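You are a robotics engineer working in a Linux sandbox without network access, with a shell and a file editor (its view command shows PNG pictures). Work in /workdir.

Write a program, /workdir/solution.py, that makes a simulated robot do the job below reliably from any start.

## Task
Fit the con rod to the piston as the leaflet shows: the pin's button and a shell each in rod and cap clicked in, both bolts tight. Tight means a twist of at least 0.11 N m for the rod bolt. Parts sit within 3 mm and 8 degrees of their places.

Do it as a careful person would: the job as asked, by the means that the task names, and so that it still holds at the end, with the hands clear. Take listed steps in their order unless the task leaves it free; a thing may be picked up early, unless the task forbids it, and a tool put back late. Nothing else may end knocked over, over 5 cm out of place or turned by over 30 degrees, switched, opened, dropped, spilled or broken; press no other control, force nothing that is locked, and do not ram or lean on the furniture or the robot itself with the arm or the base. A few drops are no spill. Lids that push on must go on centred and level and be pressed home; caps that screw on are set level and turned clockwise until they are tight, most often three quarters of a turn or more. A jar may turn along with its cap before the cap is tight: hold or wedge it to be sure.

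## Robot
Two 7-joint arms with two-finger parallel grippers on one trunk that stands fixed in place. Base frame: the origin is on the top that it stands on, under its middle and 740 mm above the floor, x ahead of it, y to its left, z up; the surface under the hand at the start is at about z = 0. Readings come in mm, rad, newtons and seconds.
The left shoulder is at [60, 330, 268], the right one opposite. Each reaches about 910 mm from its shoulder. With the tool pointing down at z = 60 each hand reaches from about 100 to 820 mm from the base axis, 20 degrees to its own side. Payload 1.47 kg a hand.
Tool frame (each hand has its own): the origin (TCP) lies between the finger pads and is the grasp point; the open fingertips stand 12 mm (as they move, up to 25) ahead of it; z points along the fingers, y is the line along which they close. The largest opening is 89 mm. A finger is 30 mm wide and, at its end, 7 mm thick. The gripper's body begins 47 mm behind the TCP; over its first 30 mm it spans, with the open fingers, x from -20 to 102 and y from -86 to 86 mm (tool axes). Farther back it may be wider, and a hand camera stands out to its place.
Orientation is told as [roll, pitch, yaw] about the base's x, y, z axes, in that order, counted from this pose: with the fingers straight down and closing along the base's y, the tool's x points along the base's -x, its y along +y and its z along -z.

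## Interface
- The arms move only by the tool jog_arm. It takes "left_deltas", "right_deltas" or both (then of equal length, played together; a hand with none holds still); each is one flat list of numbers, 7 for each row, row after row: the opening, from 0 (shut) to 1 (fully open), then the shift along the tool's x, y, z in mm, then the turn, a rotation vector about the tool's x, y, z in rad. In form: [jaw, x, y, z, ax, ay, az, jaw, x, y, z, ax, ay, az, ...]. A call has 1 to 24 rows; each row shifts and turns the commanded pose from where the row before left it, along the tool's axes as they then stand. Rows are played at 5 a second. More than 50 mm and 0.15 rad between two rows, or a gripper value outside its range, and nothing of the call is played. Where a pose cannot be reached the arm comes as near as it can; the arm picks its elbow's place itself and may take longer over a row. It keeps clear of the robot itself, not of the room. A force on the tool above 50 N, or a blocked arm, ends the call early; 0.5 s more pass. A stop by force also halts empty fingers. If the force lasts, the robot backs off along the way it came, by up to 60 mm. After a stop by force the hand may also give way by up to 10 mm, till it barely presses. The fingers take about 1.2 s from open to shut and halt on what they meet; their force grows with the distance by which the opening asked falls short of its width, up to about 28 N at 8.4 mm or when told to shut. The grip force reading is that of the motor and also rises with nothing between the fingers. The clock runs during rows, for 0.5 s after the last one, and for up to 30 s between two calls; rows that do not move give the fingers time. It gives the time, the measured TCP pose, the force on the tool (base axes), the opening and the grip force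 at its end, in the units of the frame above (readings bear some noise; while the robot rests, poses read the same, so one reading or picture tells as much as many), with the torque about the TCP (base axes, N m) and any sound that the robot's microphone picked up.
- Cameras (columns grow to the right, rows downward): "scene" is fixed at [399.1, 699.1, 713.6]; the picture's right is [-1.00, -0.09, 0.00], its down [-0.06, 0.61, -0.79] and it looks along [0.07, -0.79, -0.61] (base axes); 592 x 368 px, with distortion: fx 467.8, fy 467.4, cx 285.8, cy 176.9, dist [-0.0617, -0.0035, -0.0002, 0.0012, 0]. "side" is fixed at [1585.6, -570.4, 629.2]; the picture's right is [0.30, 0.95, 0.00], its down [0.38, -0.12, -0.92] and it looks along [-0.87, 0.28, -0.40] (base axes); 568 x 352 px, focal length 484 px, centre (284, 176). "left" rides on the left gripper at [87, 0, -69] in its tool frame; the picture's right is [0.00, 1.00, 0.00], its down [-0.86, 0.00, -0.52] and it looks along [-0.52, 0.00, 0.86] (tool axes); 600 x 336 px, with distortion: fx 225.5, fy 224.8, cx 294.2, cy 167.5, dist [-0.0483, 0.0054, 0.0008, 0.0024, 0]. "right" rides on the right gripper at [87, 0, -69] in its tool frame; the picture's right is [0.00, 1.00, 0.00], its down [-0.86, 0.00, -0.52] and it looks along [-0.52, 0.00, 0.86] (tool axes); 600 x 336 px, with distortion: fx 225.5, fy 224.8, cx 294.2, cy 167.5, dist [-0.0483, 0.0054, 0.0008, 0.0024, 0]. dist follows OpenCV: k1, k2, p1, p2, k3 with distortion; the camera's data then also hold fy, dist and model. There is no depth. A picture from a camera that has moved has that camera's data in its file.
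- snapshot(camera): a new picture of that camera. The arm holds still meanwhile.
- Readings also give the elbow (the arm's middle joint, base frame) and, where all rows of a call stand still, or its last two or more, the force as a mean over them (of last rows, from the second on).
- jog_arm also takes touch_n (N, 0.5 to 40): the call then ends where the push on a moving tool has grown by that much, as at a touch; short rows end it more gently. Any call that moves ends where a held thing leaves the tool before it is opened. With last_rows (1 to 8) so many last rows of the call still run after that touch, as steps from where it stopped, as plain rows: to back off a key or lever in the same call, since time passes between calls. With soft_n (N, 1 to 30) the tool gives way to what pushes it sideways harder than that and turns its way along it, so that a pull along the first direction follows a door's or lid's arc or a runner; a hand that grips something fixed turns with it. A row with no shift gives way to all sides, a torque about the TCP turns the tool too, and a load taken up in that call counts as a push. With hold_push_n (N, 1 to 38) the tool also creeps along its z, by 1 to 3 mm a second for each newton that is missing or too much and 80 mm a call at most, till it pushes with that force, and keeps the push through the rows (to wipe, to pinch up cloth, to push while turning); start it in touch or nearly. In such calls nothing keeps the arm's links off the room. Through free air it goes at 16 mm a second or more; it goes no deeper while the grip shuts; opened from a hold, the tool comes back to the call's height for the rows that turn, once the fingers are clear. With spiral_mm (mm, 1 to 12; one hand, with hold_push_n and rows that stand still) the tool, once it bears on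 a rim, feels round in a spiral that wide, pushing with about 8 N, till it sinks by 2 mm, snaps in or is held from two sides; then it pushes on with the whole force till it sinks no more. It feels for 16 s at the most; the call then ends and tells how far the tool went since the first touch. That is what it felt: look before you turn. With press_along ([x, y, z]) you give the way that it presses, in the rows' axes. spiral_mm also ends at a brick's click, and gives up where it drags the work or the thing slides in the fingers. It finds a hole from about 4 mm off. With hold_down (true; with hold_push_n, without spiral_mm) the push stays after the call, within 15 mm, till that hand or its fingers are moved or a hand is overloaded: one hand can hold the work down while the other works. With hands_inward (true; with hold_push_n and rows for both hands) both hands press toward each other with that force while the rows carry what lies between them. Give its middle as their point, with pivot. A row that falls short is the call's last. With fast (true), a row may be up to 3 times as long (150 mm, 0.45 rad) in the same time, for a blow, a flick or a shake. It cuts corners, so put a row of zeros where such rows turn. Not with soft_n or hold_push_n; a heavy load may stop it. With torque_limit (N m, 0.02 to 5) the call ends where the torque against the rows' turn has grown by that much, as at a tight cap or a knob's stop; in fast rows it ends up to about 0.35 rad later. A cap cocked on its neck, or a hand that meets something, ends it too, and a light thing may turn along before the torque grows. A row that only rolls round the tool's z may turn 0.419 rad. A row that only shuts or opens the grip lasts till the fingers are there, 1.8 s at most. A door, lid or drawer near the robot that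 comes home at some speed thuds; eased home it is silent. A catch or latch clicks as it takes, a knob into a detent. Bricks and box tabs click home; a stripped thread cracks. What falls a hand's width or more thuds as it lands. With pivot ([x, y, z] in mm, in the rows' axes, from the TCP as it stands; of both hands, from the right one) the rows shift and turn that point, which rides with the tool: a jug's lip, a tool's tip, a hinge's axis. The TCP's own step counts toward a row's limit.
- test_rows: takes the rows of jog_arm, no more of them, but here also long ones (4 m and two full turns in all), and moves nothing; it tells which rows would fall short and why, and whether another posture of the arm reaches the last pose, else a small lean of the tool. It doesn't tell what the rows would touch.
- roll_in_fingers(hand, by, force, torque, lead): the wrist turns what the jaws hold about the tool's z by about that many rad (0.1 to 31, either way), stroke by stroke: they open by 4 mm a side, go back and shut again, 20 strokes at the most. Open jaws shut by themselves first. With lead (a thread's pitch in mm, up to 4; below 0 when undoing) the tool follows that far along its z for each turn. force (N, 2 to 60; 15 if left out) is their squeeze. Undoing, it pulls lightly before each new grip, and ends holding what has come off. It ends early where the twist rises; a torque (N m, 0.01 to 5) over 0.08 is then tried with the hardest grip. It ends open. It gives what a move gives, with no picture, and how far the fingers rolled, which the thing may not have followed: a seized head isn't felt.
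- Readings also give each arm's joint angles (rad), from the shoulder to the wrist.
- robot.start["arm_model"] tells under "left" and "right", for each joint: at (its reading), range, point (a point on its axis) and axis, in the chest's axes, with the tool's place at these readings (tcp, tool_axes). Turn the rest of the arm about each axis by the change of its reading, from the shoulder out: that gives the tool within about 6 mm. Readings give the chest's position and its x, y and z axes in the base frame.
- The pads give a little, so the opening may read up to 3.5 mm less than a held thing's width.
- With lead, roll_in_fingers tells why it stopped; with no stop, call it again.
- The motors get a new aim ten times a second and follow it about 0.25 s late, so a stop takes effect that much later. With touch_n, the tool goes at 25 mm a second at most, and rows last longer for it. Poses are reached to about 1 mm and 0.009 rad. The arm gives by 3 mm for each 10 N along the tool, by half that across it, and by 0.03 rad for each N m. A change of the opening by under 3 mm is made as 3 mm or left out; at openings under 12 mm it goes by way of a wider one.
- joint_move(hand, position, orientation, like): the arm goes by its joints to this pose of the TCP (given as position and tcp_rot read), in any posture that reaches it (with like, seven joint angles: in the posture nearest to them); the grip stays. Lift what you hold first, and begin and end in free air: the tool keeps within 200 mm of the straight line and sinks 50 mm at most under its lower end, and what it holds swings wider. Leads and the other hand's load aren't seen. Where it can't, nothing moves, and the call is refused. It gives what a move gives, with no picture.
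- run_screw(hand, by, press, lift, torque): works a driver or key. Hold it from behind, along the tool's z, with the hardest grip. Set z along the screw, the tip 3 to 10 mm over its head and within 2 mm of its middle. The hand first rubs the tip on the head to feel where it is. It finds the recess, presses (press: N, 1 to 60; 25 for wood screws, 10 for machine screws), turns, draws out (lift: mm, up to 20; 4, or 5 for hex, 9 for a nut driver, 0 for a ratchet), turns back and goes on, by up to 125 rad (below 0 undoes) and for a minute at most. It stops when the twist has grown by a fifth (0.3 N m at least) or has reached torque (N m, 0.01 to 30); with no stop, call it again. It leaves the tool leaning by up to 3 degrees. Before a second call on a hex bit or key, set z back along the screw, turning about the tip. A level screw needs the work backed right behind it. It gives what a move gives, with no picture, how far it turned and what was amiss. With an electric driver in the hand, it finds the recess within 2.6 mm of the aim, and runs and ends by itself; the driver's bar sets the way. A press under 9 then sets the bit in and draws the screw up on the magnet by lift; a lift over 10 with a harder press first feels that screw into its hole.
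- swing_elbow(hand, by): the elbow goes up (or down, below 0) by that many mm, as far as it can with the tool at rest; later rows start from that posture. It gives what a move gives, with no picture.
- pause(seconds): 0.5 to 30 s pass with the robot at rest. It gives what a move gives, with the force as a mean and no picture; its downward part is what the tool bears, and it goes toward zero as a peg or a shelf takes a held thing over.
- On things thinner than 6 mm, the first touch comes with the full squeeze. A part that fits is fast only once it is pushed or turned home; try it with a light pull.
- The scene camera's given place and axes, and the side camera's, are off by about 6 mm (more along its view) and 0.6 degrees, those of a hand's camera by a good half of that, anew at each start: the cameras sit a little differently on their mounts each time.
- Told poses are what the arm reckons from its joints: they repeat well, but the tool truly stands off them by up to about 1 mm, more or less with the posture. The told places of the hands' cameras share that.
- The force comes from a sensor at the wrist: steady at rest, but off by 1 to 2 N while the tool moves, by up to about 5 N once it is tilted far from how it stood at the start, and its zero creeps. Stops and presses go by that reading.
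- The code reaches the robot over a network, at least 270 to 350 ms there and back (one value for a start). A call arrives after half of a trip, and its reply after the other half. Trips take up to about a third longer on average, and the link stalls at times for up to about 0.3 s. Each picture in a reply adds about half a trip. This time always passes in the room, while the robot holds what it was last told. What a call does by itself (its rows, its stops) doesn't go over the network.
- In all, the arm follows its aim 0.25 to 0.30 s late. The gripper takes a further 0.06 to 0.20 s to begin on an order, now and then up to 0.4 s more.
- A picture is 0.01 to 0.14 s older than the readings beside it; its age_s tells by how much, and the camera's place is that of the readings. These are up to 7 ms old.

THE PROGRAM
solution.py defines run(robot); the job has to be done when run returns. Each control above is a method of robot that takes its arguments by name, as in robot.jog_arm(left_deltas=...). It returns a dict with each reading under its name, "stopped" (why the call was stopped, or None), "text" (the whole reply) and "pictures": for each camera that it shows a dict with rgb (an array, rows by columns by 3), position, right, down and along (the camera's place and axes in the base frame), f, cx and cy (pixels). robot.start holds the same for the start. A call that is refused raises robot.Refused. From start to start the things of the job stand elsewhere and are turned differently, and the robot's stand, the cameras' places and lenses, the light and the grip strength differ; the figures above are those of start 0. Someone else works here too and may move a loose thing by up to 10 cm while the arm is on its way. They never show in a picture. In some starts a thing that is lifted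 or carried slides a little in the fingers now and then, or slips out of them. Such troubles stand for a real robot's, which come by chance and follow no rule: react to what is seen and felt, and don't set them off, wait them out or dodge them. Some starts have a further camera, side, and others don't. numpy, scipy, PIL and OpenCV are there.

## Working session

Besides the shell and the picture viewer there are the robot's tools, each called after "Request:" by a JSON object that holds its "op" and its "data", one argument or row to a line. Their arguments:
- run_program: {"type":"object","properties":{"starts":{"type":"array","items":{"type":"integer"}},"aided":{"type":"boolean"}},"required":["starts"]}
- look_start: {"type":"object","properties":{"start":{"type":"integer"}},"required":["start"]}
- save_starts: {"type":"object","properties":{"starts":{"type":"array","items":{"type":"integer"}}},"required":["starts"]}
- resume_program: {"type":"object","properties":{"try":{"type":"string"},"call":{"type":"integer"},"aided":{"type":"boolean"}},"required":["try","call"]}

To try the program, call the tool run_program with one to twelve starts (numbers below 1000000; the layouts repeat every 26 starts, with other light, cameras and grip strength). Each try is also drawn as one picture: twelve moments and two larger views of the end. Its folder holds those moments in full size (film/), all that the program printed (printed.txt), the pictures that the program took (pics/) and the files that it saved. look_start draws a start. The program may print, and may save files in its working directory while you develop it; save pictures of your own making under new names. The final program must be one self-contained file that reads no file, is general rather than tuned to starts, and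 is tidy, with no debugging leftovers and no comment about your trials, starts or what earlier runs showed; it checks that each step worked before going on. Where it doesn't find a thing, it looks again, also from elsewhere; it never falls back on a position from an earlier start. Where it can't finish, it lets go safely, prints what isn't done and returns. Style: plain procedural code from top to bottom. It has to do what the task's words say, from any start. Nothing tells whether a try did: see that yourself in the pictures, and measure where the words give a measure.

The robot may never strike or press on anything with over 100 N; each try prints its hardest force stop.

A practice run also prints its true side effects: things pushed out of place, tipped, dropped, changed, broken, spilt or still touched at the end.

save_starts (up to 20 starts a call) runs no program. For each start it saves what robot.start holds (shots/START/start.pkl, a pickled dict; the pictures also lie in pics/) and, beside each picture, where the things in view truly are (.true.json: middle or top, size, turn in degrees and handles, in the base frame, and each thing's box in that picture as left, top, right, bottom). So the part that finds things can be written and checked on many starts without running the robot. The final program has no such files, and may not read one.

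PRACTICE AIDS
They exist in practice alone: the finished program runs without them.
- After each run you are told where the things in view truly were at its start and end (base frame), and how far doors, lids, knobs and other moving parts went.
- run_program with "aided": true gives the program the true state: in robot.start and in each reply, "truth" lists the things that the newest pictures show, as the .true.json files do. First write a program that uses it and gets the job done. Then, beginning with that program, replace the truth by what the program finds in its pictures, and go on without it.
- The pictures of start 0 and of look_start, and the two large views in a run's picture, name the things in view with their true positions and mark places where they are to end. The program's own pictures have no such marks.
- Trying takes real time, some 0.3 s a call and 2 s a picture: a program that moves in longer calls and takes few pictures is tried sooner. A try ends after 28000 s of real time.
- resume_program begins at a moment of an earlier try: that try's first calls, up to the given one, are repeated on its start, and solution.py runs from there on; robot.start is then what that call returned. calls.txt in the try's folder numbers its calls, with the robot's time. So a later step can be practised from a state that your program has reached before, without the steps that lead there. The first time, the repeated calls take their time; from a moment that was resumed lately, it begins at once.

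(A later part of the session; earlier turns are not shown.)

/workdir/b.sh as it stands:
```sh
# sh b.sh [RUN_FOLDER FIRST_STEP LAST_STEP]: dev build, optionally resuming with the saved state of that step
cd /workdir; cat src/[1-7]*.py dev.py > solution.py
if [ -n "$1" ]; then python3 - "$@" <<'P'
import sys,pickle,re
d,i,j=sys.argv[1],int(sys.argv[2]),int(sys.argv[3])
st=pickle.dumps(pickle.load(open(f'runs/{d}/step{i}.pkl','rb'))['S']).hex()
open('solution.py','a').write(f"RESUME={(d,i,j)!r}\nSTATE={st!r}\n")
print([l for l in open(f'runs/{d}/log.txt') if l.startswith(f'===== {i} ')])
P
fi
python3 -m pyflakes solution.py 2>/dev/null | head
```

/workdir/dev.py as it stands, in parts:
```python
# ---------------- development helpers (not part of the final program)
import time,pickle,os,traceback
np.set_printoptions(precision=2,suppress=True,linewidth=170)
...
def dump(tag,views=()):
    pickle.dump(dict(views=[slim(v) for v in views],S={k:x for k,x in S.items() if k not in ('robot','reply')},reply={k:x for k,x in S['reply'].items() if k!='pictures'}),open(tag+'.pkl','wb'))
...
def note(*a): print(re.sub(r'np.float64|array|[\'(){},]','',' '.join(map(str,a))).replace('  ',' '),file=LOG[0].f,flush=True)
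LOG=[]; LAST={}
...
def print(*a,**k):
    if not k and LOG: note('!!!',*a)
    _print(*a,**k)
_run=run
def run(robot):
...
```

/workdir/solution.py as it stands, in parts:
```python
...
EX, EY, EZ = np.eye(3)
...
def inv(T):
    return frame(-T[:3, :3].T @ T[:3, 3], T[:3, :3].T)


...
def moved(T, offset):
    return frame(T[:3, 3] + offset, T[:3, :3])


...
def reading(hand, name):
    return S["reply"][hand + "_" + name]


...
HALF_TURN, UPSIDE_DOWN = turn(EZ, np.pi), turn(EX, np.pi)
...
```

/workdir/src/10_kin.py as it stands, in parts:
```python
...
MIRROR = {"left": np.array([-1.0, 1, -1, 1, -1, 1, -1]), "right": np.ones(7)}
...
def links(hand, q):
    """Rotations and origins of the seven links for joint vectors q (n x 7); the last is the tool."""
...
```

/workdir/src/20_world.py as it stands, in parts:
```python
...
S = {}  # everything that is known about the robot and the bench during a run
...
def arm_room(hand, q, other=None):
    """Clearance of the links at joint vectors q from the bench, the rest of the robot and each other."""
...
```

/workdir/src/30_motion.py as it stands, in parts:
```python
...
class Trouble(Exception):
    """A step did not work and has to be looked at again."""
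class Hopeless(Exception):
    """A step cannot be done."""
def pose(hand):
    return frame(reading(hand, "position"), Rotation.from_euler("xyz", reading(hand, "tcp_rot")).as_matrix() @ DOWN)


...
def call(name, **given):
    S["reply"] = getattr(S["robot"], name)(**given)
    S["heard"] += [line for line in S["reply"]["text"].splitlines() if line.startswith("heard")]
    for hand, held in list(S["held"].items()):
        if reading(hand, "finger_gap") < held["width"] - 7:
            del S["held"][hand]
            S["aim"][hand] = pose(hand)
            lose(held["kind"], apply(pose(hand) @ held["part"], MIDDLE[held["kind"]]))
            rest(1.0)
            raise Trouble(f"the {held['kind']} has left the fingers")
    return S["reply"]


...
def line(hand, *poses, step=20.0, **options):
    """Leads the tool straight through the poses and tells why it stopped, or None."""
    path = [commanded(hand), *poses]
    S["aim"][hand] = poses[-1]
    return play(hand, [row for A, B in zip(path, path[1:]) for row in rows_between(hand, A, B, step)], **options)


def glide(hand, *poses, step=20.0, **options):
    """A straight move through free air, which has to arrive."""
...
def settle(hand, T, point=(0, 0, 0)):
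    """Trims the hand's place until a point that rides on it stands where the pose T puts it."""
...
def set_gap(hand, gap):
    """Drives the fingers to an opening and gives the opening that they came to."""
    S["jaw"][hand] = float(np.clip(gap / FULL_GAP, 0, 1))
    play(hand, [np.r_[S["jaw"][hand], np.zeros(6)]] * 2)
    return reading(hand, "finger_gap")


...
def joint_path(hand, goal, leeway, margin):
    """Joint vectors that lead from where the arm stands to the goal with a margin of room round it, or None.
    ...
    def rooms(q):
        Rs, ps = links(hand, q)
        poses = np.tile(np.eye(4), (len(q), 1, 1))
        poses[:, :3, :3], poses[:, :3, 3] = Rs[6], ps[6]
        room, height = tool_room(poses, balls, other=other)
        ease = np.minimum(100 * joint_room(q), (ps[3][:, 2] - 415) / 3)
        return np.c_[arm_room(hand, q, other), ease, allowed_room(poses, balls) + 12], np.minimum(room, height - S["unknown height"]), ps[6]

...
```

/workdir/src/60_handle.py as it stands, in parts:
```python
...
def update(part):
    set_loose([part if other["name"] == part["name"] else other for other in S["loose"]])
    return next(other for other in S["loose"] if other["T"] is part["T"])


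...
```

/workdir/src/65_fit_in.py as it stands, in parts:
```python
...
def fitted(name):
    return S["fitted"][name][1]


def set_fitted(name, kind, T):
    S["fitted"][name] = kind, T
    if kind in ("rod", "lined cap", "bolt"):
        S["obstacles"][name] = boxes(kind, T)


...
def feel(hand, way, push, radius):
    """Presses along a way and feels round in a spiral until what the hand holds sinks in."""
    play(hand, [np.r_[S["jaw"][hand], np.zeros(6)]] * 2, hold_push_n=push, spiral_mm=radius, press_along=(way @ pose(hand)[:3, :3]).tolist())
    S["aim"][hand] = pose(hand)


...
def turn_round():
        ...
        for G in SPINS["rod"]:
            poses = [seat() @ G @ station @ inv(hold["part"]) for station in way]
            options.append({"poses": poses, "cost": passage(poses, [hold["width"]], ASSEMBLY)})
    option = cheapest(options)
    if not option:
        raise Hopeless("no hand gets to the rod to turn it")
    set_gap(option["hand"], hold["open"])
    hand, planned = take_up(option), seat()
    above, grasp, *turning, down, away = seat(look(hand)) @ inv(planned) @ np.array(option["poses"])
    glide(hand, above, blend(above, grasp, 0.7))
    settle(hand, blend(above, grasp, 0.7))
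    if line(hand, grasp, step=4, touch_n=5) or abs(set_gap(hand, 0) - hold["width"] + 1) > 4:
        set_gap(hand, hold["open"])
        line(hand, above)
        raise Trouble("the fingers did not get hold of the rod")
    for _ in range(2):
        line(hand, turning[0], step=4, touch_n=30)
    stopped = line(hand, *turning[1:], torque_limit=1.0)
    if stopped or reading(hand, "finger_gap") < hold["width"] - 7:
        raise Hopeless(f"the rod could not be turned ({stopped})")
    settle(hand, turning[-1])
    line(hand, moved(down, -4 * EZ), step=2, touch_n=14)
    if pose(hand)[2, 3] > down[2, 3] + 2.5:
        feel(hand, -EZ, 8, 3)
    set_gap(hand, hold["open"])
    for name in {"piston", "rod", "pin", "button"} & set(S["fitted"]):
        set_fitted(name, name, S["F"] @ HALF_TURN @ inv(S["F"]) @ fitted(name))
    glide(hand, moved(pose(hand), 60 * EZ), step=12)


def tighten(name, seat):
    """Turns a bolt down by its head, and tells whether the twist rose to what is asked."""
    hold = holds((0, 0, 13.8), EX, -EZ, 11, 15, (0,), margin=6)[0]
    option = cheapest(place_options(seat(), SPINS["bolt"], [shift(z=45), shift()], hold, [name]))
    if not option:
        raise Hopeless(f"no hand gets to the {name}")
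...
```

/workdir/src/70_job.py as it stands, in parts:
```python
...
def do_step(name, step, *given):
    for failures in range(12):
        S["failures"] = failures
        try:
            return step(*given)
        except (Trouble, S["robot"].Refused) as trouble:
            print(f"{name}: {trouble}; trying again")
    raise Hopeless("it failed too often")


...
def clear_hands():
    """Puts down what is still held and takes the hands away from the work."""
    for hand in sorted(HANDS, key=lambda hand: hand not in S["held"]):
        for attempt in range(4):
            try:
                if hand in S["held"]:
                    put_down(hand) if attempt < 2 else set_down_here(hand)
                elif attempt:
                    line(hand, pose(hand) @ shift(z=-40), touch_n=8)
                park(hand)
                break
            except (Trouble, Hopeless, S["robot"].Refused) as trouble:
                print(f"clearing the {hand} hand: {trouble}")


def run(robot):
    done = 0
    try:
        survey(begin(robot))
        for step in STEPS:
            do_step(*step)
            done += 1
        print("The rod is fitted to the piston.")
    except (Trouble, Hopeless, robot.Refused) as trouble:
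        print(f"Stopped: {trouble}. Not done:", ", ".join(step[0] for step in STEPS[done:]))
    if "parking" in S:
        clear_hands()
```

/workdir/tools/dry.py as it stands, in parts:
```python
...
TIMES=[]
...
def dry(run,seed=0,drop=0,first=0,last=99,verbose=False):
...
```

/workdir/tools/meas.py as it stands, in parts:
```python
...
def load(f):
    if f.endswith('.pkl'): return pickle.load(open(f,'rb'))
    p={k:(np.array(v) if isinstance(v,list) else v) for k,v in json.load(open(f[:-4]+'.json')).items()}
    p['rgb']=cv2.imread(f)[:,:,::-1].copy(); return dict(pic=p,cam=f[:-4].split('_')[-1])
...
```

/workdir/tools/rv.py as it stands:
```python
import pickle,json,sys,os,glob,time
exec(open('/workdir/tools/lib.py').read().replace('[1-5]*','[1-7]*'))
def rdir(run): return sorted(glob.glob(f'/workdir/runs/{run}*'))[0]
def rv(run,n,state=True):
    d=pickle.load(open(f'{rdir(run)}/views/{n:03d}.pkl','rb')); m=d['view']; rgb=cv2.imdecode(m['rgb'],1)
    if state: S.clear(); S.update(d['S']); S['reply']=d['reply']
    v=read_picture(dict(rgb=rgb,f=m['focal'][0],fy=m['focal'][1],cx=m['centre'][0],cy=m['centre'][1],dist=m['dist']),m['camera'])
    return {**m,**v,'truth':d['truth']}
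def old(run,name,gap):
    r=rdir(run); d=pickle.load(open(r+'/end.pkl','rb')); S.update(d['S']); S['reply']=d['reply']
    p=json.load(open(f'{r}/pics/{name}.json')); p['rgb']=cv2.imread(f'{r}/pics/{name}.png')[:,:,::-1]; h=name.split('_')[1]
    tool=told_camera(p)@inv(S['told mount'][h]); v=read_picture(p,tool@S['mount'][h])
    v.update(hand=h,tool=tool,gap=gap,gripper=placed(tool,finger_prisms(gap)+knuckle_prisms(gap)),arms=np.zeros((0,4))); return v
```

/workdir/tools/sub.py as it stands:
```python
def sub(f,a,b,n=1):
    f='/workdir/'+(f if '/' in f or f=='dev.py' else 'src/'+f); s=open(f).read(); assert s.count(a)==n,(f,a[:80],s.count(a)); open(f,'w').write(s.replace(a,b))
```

```bash
cd /workdir; cat src/57_find.py
```

```text
# ----------------------------------------------------------------------------------------------
# Finding the loose parts
# ----------------------------------------------------------------------------------------------
def solid_prisms(solid):
    """An obstacle as prisms, in slices so that it still shows where it reaches behind a camera."""
    T, half, radius = solid
    levels = np.linspace(-half[2], half[2], int(half[2] / 25) + 2)
    return placed(T, [tube(*zs, radius) if radius else cuboid(*zip(-half[:2], half[:2]), zs) for zs in zip(levels, levels[1:])])


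def standing(skip=()):
    """Prisms of all that stands on the bench for good, or has been fitted, and can hide a part."""
    found = [p for name in (*ROBOT, "cartons") for solid in S["obstacles"][name] for p in solid_prisms(solid)]
    return found + [p for name, (kind, T) in S["fitted"].items() if name not in skip for p in placed(T, PRISMS[kind])]


def arm_mask(view):
    mask = silhouette(view, view["gripper"])
    depth = apply(inv(view["camera"]), view["arms"][:, :3])[:, 2]
    for ball in view["arms"][depth > view["arms"][:, 3]]:
        across = axes(ball[:3] - view["camera"][:3, 3], EY + 0.3 * EX)[:, :2]
        cv2.fillConvexPoly(mask, np.round(project(view, ball[:3] + circle(ball[3] + 4) @ across.T)).astype(np.int32), 1)
    return mask


def read_bench(view):
    """Adds to a view which pixels show free bench top, and how much each differs from the mat (0 to 1)."""
    blue, green, bright = colours(view)
    rows, columns = green.shape
    pixels = np.stack(np.meshgrid(np.arange(0, columns, 4), np.arange(0, rows, 4)), axis=2) + 1.5
    spots = apply(inv(S["F"]), sight(view, pixels, 0))[..., :2]
    bench = np.all((spots > BENCH_LOW) & (spots < BENCH_HIGH), axis=2).astype(np.uint8)
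    covered = cv2.dilate(arm_mask(view) | silhouette(view, standing()), np.ones((5, 5), np.uint8))
    free = (cv2.resize(bench, None, fx=4, fy=4, interpolation=cv2.INTER_NEAREST)[:rows, :columns] > 0) & (covered == 0)
    mat = free & ~blue & (green > 0.6 * np.median(green[free])) if free.any() else free
    usual = []
    for layer in (green, bright):
        small = [cv2.resize((mat * a).astype(np.float32), None, fx=0.25, fy=0.25, interpolation=cv2.INTER_AREA) for a in (layer, 1)]
        total, share = (cv2.GaussianBlur(a, (0, 0), 3.5) + 0.01 * cv2.GaussianBlur(a, (0, 0), 15) + 1e-5 * a.mean() for a in small)
        usual.append(cv2.resize(total / np.maximum(share, 1e-12), (columns, rows)))
    greyer = np.clip(((usual[0] - green) / np.maximum(usual[0], 0.15) - 0.25) / 0.5, 0, 1)
    lit = np.clip((np.abs(bright - usual[1]) - 0.2) / 0.5, 0, 1)
    view.update(free=free.astype(np.float32), green=green, shade=bright - usual[1], foreign=((1 - (1 - greyer) * (1 - lit)) * free * ~blue).astype(np.float32))
    return view


def find_leaflet(views):
    """The leaflet's pose, from a pale board that has the green mat before it and beside it, and how well that fits."""
    evidence = []
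    for view in map(read_bench, views):
        usual = np.percentile(view["green"][view["free"] > 0], 75) if view["free"].any() else 1.0
        mat = np.clip(view["green"] / usual * 4 - 1.5, 0, 1).astype(np.float32)
        evidence.append((view, [(1 - mat) * view["free"] - 2 * mat, (2 * mat - 1) * view["free"]]))
    marks = [(x, -95 + 0.72 * z, z, 0) for x in (-200, -100, 0, 100, 200) for z in (10, 80, 160, 250)]
    marks += [(x, -108, 0, 1) for x in np.arange(-200, 201, 40)] + [(s * 222, y, 0, 1) for s in SIDES for y in (-100, -80)]
    ahead = np.arctan2(S["F"][1, 0], S["F"][0, 0])
    T, score = best_place(evidence, marks, ahead + rad(np.arange(-50, 51, 2)))
    return fit(views, SHAPES["leaflet"], T, freedoms(T[:3, 3], np.eye(3), (5, 5, 0), (0, 0, 1.2)))[0], score


def surface_points(kind):
    """Points spread over a part's surface, in its own frame."""
    found = []
    for p in PRISMS[kind]:
        grid = np.stack(np.meshgrid(*[np.arange(a + 0.7, b, 1.5) for a, b in zip(p["a"].min(axis=0), p["a"].max(axis=0))]), axis=2).reshape(-1, 2)
        grid = grid[within(p, grid)]
        levels = np.linspace(p["low"] + 0.5, p["high"] - 0.5, int((p["high"] - p["low"]) / 1.5) + 1)
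        found.append(apply(p["T"], np.c_[np.tile(grid, (len(levels), 1)), np.repeat(levels, len(grid))]))
    found = np.concatenate(found)
    return found[RANDOM.permutation(len(found))[:2500]]


POINTS = {kind: surface_points(kind) for kind in RESTS}
SIZE = {kind: norm(POINTS[kind] - MIDDLE[kind], axis=1).max() for kind in RESTS}


def stencil(view, kind, T, scale):
    """A part's outline in a view shrunk by scale, with a band round it, and the pixel of its first corner."""
    pixels = (project(view, apply(T, POINTS[kind])) + 0.5) / scale - 0.5
    corner = np.floor(pixels.min(axis=0)).astype(int) - 4
    cells = np.round(pixels - corner).astype(int)
    inside = np.zeros(cells.max(axis=0)[::-1] + 5, np.uint8)
    inside[cells[:, 1], cells[:, 0]] = 1
    inside = cv2.morphologyEx(inside, cv2.MORPH_CLOSE, np.ones((3, 3), np.uint8))
    return inside.astype(np.float32), (cv2.dilate(inside, np.ones((7, 7), np.uint8)) - inside).astype(np.float32), corner


def cut(image, first, size):
    return sample(image, np.stack(np.meshgrid(np.arange(size[0]), np.arange(size[1])), axis=2) + first)


def guesses(view, wanted, near=None, radius=0.0):
    """Poses at which parts of the wanted kinds and rests would explain a patch that differs from the mat."""
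    labels, _ = ndimage.label(ndimage.binary_closing(view["foreign"] > 0.5, iterations=2))
    found = []
    for number, box in enumerate(ndimage.find_objects(labels), 1):
        pixels = np.argwhere(labels[box] == number)[:, ::-1] + [box[1].start, box[0].start]
        spot = sight(view, pixels.mean(axis=0), 12)
        ray = spot - view["camera"][:3, 3]
        grain = (ray @ view["camera"][:3, 2]) / view["focal"][0]
        if grain > 2.6 or -ray[2] < 0.45 * norm(ray) or (near is not None and norm((spot - near)[:2]) > radius + 40):
            continue
        scale = max(1.0, 1.5 / grain)
        shrunk = [cv2.resize(view[name], None, fx=1 / scale, fy=1 / scale, interpolation=cv2.INTER_AREA) for name in ("foreign", "free")]
        low, high = pixels.min(axis=0) / scale, pixels.max(axis=0) / scale
        for kind, rest in wanted:
            lying, period, rarity = RESTS[kind][rest]
            span = 1.3 * SIZE[kind] / grain / scale + 8
            first = np.minimum(low - span, high - 1.7 * span).astype(int)
            seen, known = (cut(image, first, np.maximum(high + span, low + 1.7 * span) - first) for image in shrunk)
            tries = []
            for angle in rad(np.arange(0, period or 1, 10 if SIZE[kind] > 28 else 15)):
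                T = turn(EZ, angle) @ lying
                T = moved(T, (spot - apply(T, MIDDLE[kind])) * [1, 1, 0])
                inside, band, corner = stencil(view, kind, T, scale)
                if not 0.2 < len(pixels) / scale ** 2 / inside.sum() < (60 if rarity < 1 else 3) or np.any(np.greater(inside.shape, seen.shape)):
                    break
                hit, spill, shown = (cv2.matchTemplate(a, b, cv2.TM_CCORR) for a, b in ((seen, inside), (seen, band), (known, inside)))
                overlap = hit / (0.7 * shown + 0.3 * inside.sum() + spill)
                row, column = np.unravel_index(overlap.argmax(), overlap.shape)
                middle = apply(T, MIDDLE[kind])
                there = sight(view, project(view, middle) + (first + [column, row] - corner) * scale, middle[2])
                tries.append({"overlap": overlap[row, column], "kind": kind, "rest": rest, "T": moved(T, there - middle)})
            found += sorted(tries, key=lambda guess: -guess["overlap"])[:1]
    return [guess for guess in found if guess["overlap"] > 0.3]


def centre(part):
    return apply(part["T"], MIDDLE[part["kind"]])


def looks(views, part):
    """How well a part covers what differs from the mat, how much of it is seen, and how red and how bright it is."""
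    sums = np.zeros(5)
    for view in views:
        if framed(view, project(view, centre(part)), 0):
            scale = max(1.0, 250 / norm(centre(part) - view["camera"][:3, 3]))
            inside, band, corner = stencil(view, part["kind"], part["T"], scale)
            area = (np.stack(np.meshgrid(*[np.arange(n) for n in inside.shape[::-1]]), axis=2) + corner + 0.5) * scale - 0.5
            foreign, free, green, shade = (sample(view[name], area) for name in ("foreign", "free", "green", "shade"))
            hit = foreign * inside
            sums += np.array([hit.sum(), (free * inside).sum(), (foreign * band).sum(), (hit * green).sum(), (hit * shade).sum()]) * scale ** 2
    hit, shown, spill, green, shade = sums
    return hit / (shown + spill + 5), shown, -green / (hit + 1), shade / (hit + 1)


def judge(views, part):
    """The part fitted to the views that show it, with a score from 0 to 1; None if they show too little of it."""
    views = [view for view in views if framed(view, project(view, centre(part)), -10)]
    if looks(views, part)[1] < 25:
        return None
    model = SHAPES[part["kind"]]
    level = fit(views, model, part["T"], freedoms(centre(part), np.eye(3), (2, 2, 0.7), (0, 0, 5)))
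    leaning = fit(views, model, level[0], freedoms(centre(part), np.eye(3), (1, 1, 1.5), (5, 5, 3)))
    T, quality = leaning if leaning[1] > level[1] + 0.05 else level
    return {**part, "T": T, "score": quality * likeness(views, {**part, "T": T})}


def identify(views, part):
    """Like judge, but unless the part fits very well as it is, it is tried in all the ways that it can lie."""
    kind, best = part["kind"], judge(views, part)
    if not best or best["score"] > 0.45:
        return best
    ahead, target = (best["T"] @ inv(RESTS[kind][part["rest"]][0]))[:3, 0], project(views[-1], apply(best["T"], POINTS[kind])).mean(axis=0)
    for rest, (lying, period, _) in enumerate(RESTS[kind]):
        for angle in rad(np.arange(0, period or 1, 15 if SIZE[kind] < 20 else 180)):
            T = turn(EZ, angle + np.arctan2(ahead[1], ahead[0])) @ lying
            middle = apply(T, POINTS[kind].mean(axis=0))
            guess = {**part, "rest": rest, "T": moved(T, sight(views[-1], target, middle[2]) - middle)}
            other = judge(views, guess) if likeness(views, guess) > best["score"] else None
            best = other if other and other["score"] > best["score"] + 0.02 else best
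    return best


def likeness(views, part):
    overlap, shown, red, shade = looks(views, part)
    (usual_red, usual_shade), rarity = TINTS[part["kind"]], RESTS[part["kind"]][part["rest"]][2]
    tint = np.exp(-((red - usual_red) / 0.25) ** 2 - ((shade - usual_shade) / 0.7 / (1 + rarity)) ** 2)
    return overlap * tint * shown / (shown + 25) * (1 - 0.15 * rarity)


def clashing(views, a, b):
    """Whether two parts claim the same patch, on the bench or in all the views that show them."""
    if norm(centre(a) - centre(b)) > SIZE[a["kind"]] + SIZE[b["kind"]] + 40:
        return False
    points = [apply(part["T"], POINTS[part["kind"]][:400]) for part in (a, b)]

    def shared(flats):
        gaps = cdist(*[flat[:, :2] for flat in flats])
        return max(np.mean(gaps.min(axis=0) < 3), np.mean(gaps.min(axis=1) < 3))

    seen = [shared([sight(view, project(view, p), 0) for p in points]) for view in views if framed(view, project(view, centre(a)), 0)]
    return shared(points) > 0.25 or min(seen, default=0) > 0.6


def boxes(kind, T):
    return [block(T @ p["T"], (*p["a"].min(axis=0), p["low"]), (*p["a"].max(axis=0), p["high"])) for p in PRISMS[kind]]


def set_loose(parts):
    kinds = [part["kind"] for part in parts]
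    S["loose"] = [{**part, "name": f"loose {part['kind']} {kinds[:number].count(part['kind'])}"} for number, part in enumerate(parts)]
    S["obstacles"] = {name: solids for name, solids in S["obstacles"].items() if not name.startswith("loose")}
    S["obstacles"].update({part["name"]: boxes(part["kind"], part["T"]) for part in S["loose"]})


def review(views, near=None, radius=0.0):
    """Brings the list of loose parts up to date with these views, near a point or all over the bench."""
    views = [read_bench(view) for view in views]
    wanted = [(kind, rest) for kind in set(S["to fit"]) for rest, (_, _, rarity) in enumerate(RESTS[kind]) if rarity < 1 or kind in S["dropped"]]
    fresh = []
    for guess in sorted((g for view in views for g in guesses(view, wanted, near, radius)), key=lambda g: -g["overlap"]):
        if not any((g["kind"], g["rest"]) == (guess["kind"], guess["rest"]) and norm(centre(g) - centre(guess)) < 6 for g in fresh):
            fresh.append(guess)
    found, kept = [], []
    for part in S["loose"]:
        close = near is not None and norm((centre(part) - near)[:2]) < radius
        found.append(close and judge(views, part) or {**part, "score": min(part["score"], 0.25)})
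    for like, guess in sorted(((likeness(views, guess), guess) for guess in fresh), key=lambda entry: -entry[0]):
        if like > 0.22 and not any(part["score"] > 0.7 * like and clashing(views, part, guess) for part in found):
            found += filter(None, [judge(views, guess)])
    for part in sorted(found, key=lambda p: -p["score"] * SIZE[p["kind"]] ** 0.25):
        same = sum(other["kind"] == part["kind"] for other in kept)
        if part["score"] > 0.1 and same < S["to fit"].count(part["kind"]) and not any(clashing(views, part, other) for other in kept):
            kept.append(part)
    set_loose(kept)
```

```bash
cat /tmp/bash_jobs.1000/dfc460510ccc/stdout | tail -20; cat /tmp/bash_jobs.1000/dfc460510ccc/stderr | tail -4
```

```text
6 1.6s; 6 0.4s; 4 1.3s; 4 0.1s; 5 0.1s; 20 [20.8] [32.2] 40 [26.9] [27.3] 60 [22.5] [27.2] 90 [18.2] [30.1] 120 [17.1] [48.8] 

037_start11: turn; turn; put down bright shell; handover lined cap [0]; OK 29s calls 421 paths 45 failed 0 in 6s;
037_start15: turn; turn; handover lined cap [0]; OK 27s calls 410 paths 49 failed 0 in 9s;
037_start19: turn; turn; handover lined cap [0]; OK 20s calls 380 paths 45 failed 0 in 3s;
037_start21: turn; turn; drag dowel 0 [ 298. -135.    8.]; the second dowel: the dowel untakeable; drag dowel 0 [ 320. -173.    8.]; the second dowel: the dowel untakeable; handover lined cap [0]; OK 42s calls 408 paths 47 failed 0 in 10s;
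037_start23: turn; turn; drag dowel 0 [ 98. -87.   8.]; the first dowel: the dowel untakeable; handover lined cap [16]; handover lined cap [0]; OK 46s calls 429 paths 48 failed 3 in 18s;
033_start18: put down copper shell; put down bright shell; handover lined cap [2]; drag bolt 0 [107.  24.   6.]; the first bolt: the bolt untakeable; OK 30s calls 399 paths 44 failed 0 in 8s;
037_start13: handover lined cap [0]; OK 30s calls 358 paths 42 failed 1 in 11s;
032_start22: drag button 0 [383. 118.  10.]; the pin's button: the button untakeable; handover lined cap [0]; OK 57s calls 359 paths 47 failed 5 in 30s;
032_start24: put down copper shell; handover lined cap [3]; OK 40s calls 392 paths 43 failed 2 in 20s;
031_start10: handover lined cap [0]; OK 22s calls 332 paths 39 failed 0 in 4s;
031_start12: handover lined cap [2]; OK 22s calls 341 paths 39 failed 0 in 9s;
031_start5: handover lined cap [0]; OK 29s calls 350 paths 40 failed 1 in 12s;
031_start7: handover lined cap [2]; OK 39s calls 346 paths 43 failed 4 in 24s;
031_start8: handover lined cap [1]; OK 82s calls 371 paths 54 failed 13 in 63s;
032_start14: the rod in the piston: the right arm found no way; the rod in the piston: the right arm found no way; the rod in the piston: the right arm found no way; the rod in the piston: the right arm found no way; the rod in the piston: the right arm found no way; the rod in the piston: the right arm found no way; handover li
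032_start16: handover lined cap [0]; drag bolt 0 [148. 217.   6.]; the second bolt: the bolt untakeable; OK 27s calls 355 paths 41 failed 0 in 7s;
032_start17: handover lined cap [2]; put down bolt; OK 28s calls 372 paths 44 failed 1 in 11s;
032_start20: handover lined cap [2]; OK 26s calls 339 paths 40 failed 1 in 12s;

real	10m2.652s
user	15m18.455s
sys	0m1.004s
```

```bash
cd /workdir; cat > tools/t66.py <<'E'
# collects failing path problems from dry runs
import sys; runs=sys.argv[1]; sys.argv=sys.argv[:1]
exec(open('/workdir/tools/dry.py').read())
np.set_printoptions(precision=2,suppress=True,linewidth=200)
import copy
CASES=[]; _go=go
def go(hand,choices):
    st=copy.deepcopy({k:v for k,v in S.items() if k!='robot'}); n=len(TIMES)
    try: _go(hand,choices)
    finally:
        if not all(ok for _,ok in TIMES[n:]):
            CASES.append((st,hand,choices)); q=np.array([np.array(st['reply'][hand+'_joint angles'])*MIRROR[hand],choices[0]])
            print('   hard',len(CASES)-1,hand,list(st['held']),[ok for _,ok in TIMES[n:]].count(False),q[0],q[1],arm_room(hand,q).round(),links(hand,q)[1][3][:,2].round(),links(hand,q)[1][6].round().tolist(),flush=True)
for run in runs.split(','): dry(run,0,0,last=int(os.environ.get('LAST',99)))
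pickle.dump(CASES,open('/tmp/cases_%s.pkl'%runs[:11],'wb'))
E
export OMP_NUM_THREADS=1; (LAST=1 python3 tools/t66.py 032_start14 > /tmp/a.txt 2>&1 &  python3 tools/t66.py 031_start8,032_start22,031_start7 > /tmp/b.txt 2>&1; wait); cat /tmp/a.txt /tmp/b.txt | cut -c1-250
```

```text
== 032_start14 0 [ 453. -255.]
   hard 0 right ['right'] 8 [-0.13  1.   -0.03  0.9   0.26  1.72 -2.69] [-0.75 -0.65 -0.11  2.98  1.08  1.22  0.89] [68. 30.] [383. 532.] [[645.0, -352.0, 99.0], [342.0, -365.0, 189.0]]
the rod in the piston: the right arm found no way; trying again
   hard 1 right ['right'] 7 [-0.13  1.   -0.03  0.9   0.26  1.72 -2.69] [-0.75 -0.65 -0.11  2.98  1.08  1.22  0.89] [68. 30.] [383. 532.] [[645.0, -352.0, 99.0], [342.0, -365.0, 189.0]]
  OK 92s calls 51 paths 19 failed 15 in 91s
== 031_start8 0 [ 381. -183.]
  handover lined cap [1]
   hard 0 right ['right'] 15 [-2.78 -1.08 -1.19  2.83  2.   -1.25  1.96] [ 0.06 -0.54  1.09  2.41 -0.86  1.51  2.07] [28. 56.] [423. 532.] [[21.0, -120.0, 97.0], [343.0, -144.0, 346.0]]
  OK 87s calls 351 paths 56 failed 15 in 69s
== 032_start22 0 [ 311. -113.]
  drag button 0 [383. 118.  10.]
the pin's button: the button lay where no hand could take it; trying again
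   hard 1 left ['left'] 7 [-0.91 -0.63 -1.55  2.52 -0.18  0.99 -1.11] [-0.49  0.22 -0.31  2.11 -0.26  0.84 -1.4 ] [65. 84.] [506. 543.] [[-120.0, 70.0, 96.0], [374.0, -51.0, 126.0]]
  handover lined cap [0]
  OK 62s calls 363 paths 49 failed 7 in 37s
== 031_start7 0 [ 452. -254.]
   hard 2 right [] 4 [ 0.85  0.83 -1.37  2.92  2.02  2.2  -2.81] [ 0.91 -0.33 -0.64  2.2  -0.21  1.21 -1.99] [13. 48.] [458. 559.] [[401.0, -305.0, 121.0], [452.0, -254.0, 262.0]]
  handover lined cap [2]
  OK 40s calls 344 paths 43 failed 4 in 24s
```

```bash
cd /workdir; python3 - <<'E'
exec(open('tools/sub.py').read())
sub('30_motion.py',"(ps[3][:, 2] - 415) / 3","(ps[3][:, 2] - 300) / 8")
E
cat > tools/t67.py <<'E'
exec(open('tools/rv.py').read())
for f in sorted(glob.glob('/tmp/cases_*.pkl')):
    for st,hand,choices in pickle.load(open(f,'rb')):
        S.clear(); S.update(st); o=[]
        for leeway,margin in ((130,22),(260,22),(2000,22),(2000,11)):
            t=time.time(); o.append(([(lambda p:p and len(p))(joint_path(hand,g,leeway,margin)) for g in choices[:6:3]],round(time.time()-t)))
        print(f[11:-4],hand,o,flush=True)
E
python3 tools/t67.py
```

```text
031_start8, right [([None, None], 9), ([None, None], 9), ([None, None], 10), ([14, 14], 3)]
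031_start8, left [([None, None], 9), ([None, None], 9), ([12, 19], 5), ([15, 15], 4)]
031_start8, right [([None, None], 9), ([None, None], 9), ([6, 7], 7), ([5, 6], 1)]
032_start14 right [([3, 8], 1), ([3, 9], 1), ([3, 12], 1), ([3, 9], 0)]
032_start14 right [([3, 6], 0), ([3, 8], 1), ([3, 9], 1), ([3, 7], 0)]
```

```bash
cd /workdir; python3 - <<'E'
exec(open('tools/sub.py').read())
f='65_fit_in.py'
sub(f,'''    stopped = line(hand, *turning[1:], torque_limit=1.0)
    if stopped or reading(hand, "finger_gap") < hold["width"] - 7:
        raise Hopeless(f"the rod could not be turned ({stopped})")
    settle(hand, turning[-1])
    line(hand, moved(down, -4 * EZ), step=2, touch_n=14)
    if pose(hand)[2, 3] > down[2, 3] + 2.5:
        feel(hand, -EZ, 8, 3)
    set_gap(hand, hold["open"])
    for name in {"piston", "rod", "pin", "button"} & set(S["fitted"]):
        set_fitted(name, name, S["F"] @ HALF_TURN @ inv(S["F"]) @ fitted(name))
    glide(hand, moved(pose(hand), 60 * EZ), step=12)
''','''    stopped = line(hand, *turning[1:], torque_limit=1.0)
    if reading(hand, "finger_gap") < hold["width"] - 7:
        line(hand, moved(pose(hand), 60 * EZ), step=12)
        raise Hopeless("the rod has left the fingers while it was turned")
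    if stopped:
        line(hand, turning[0])
        down = grasp
    settle(hand, moved(down, 18 * EZ))
    line(hand, moved(down, -4 * EZ), step=2, touch_n=14)
    if pose(hand)[2, 3] > down[2, 3] + 2.5:
        feel(hand, -EZ, 8, 3)
    set_gap(hand, hold["open"])
    line(hand, moved(pose(hand), 60 * EZ), step=12)
    if stopped:
        raise Trouble(f"the rod could not be turned ({stopped})")
    for name in {"piston", "rod", "pin", "button"} & set(S["fitted"]):
        set_fitted(name, name, S["F"] @ HALF_TURN @ inv(S["F"]) @ fitted(name))
''')
sub(f,"    above, grasp, *turning, down, away = ","    above, grasp, *turning, down, _ = ")
f='30_motion.py'
sub(f,'''            S["aim"][hand] = pose(hand)
            return stopped
''','''            S["aim"][hand] = pose(hand)
            return stopped.split(";")[0]
''')
f='70_job.py'
sub(f,'''        except (Trouble, S["robot"].Refused) as trouble:
            print(f"{name}: {trouble}; trying again")''','''        except Hopeless:
            raise
        except Exception as trouble:
            print(f"{name}: {trouble}; trying again")''')
sub(f,'''except (Trouble, Hopeless, S["robot"].Refused) as trouble:''','except Exception as trouble:')
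sub(f,'''except (Trouble, Hopeless, robot.Refused) as trouble:''','except Exception as trouble:')
sub('dev.py','''    if not k and LOG: note('!!!',*a)
''','''    if not k and LOG: note('!!!',*a)
    if not k and LOG and sys.exc_info()[0] and sys.exc_info()[0] not in (Trouble,Hopeless): note('Error',traceback.format_exc())
''')
sub('dev.py','import time,pickle,os,traceback','import time,pickle,os,traceback,sys')
E
sh b.sh; echo "STRESS=0.25" >> solution.py; python3 -c "import ast;ast.parse(open('solution.py').read())"
```

```text
(no output)
```

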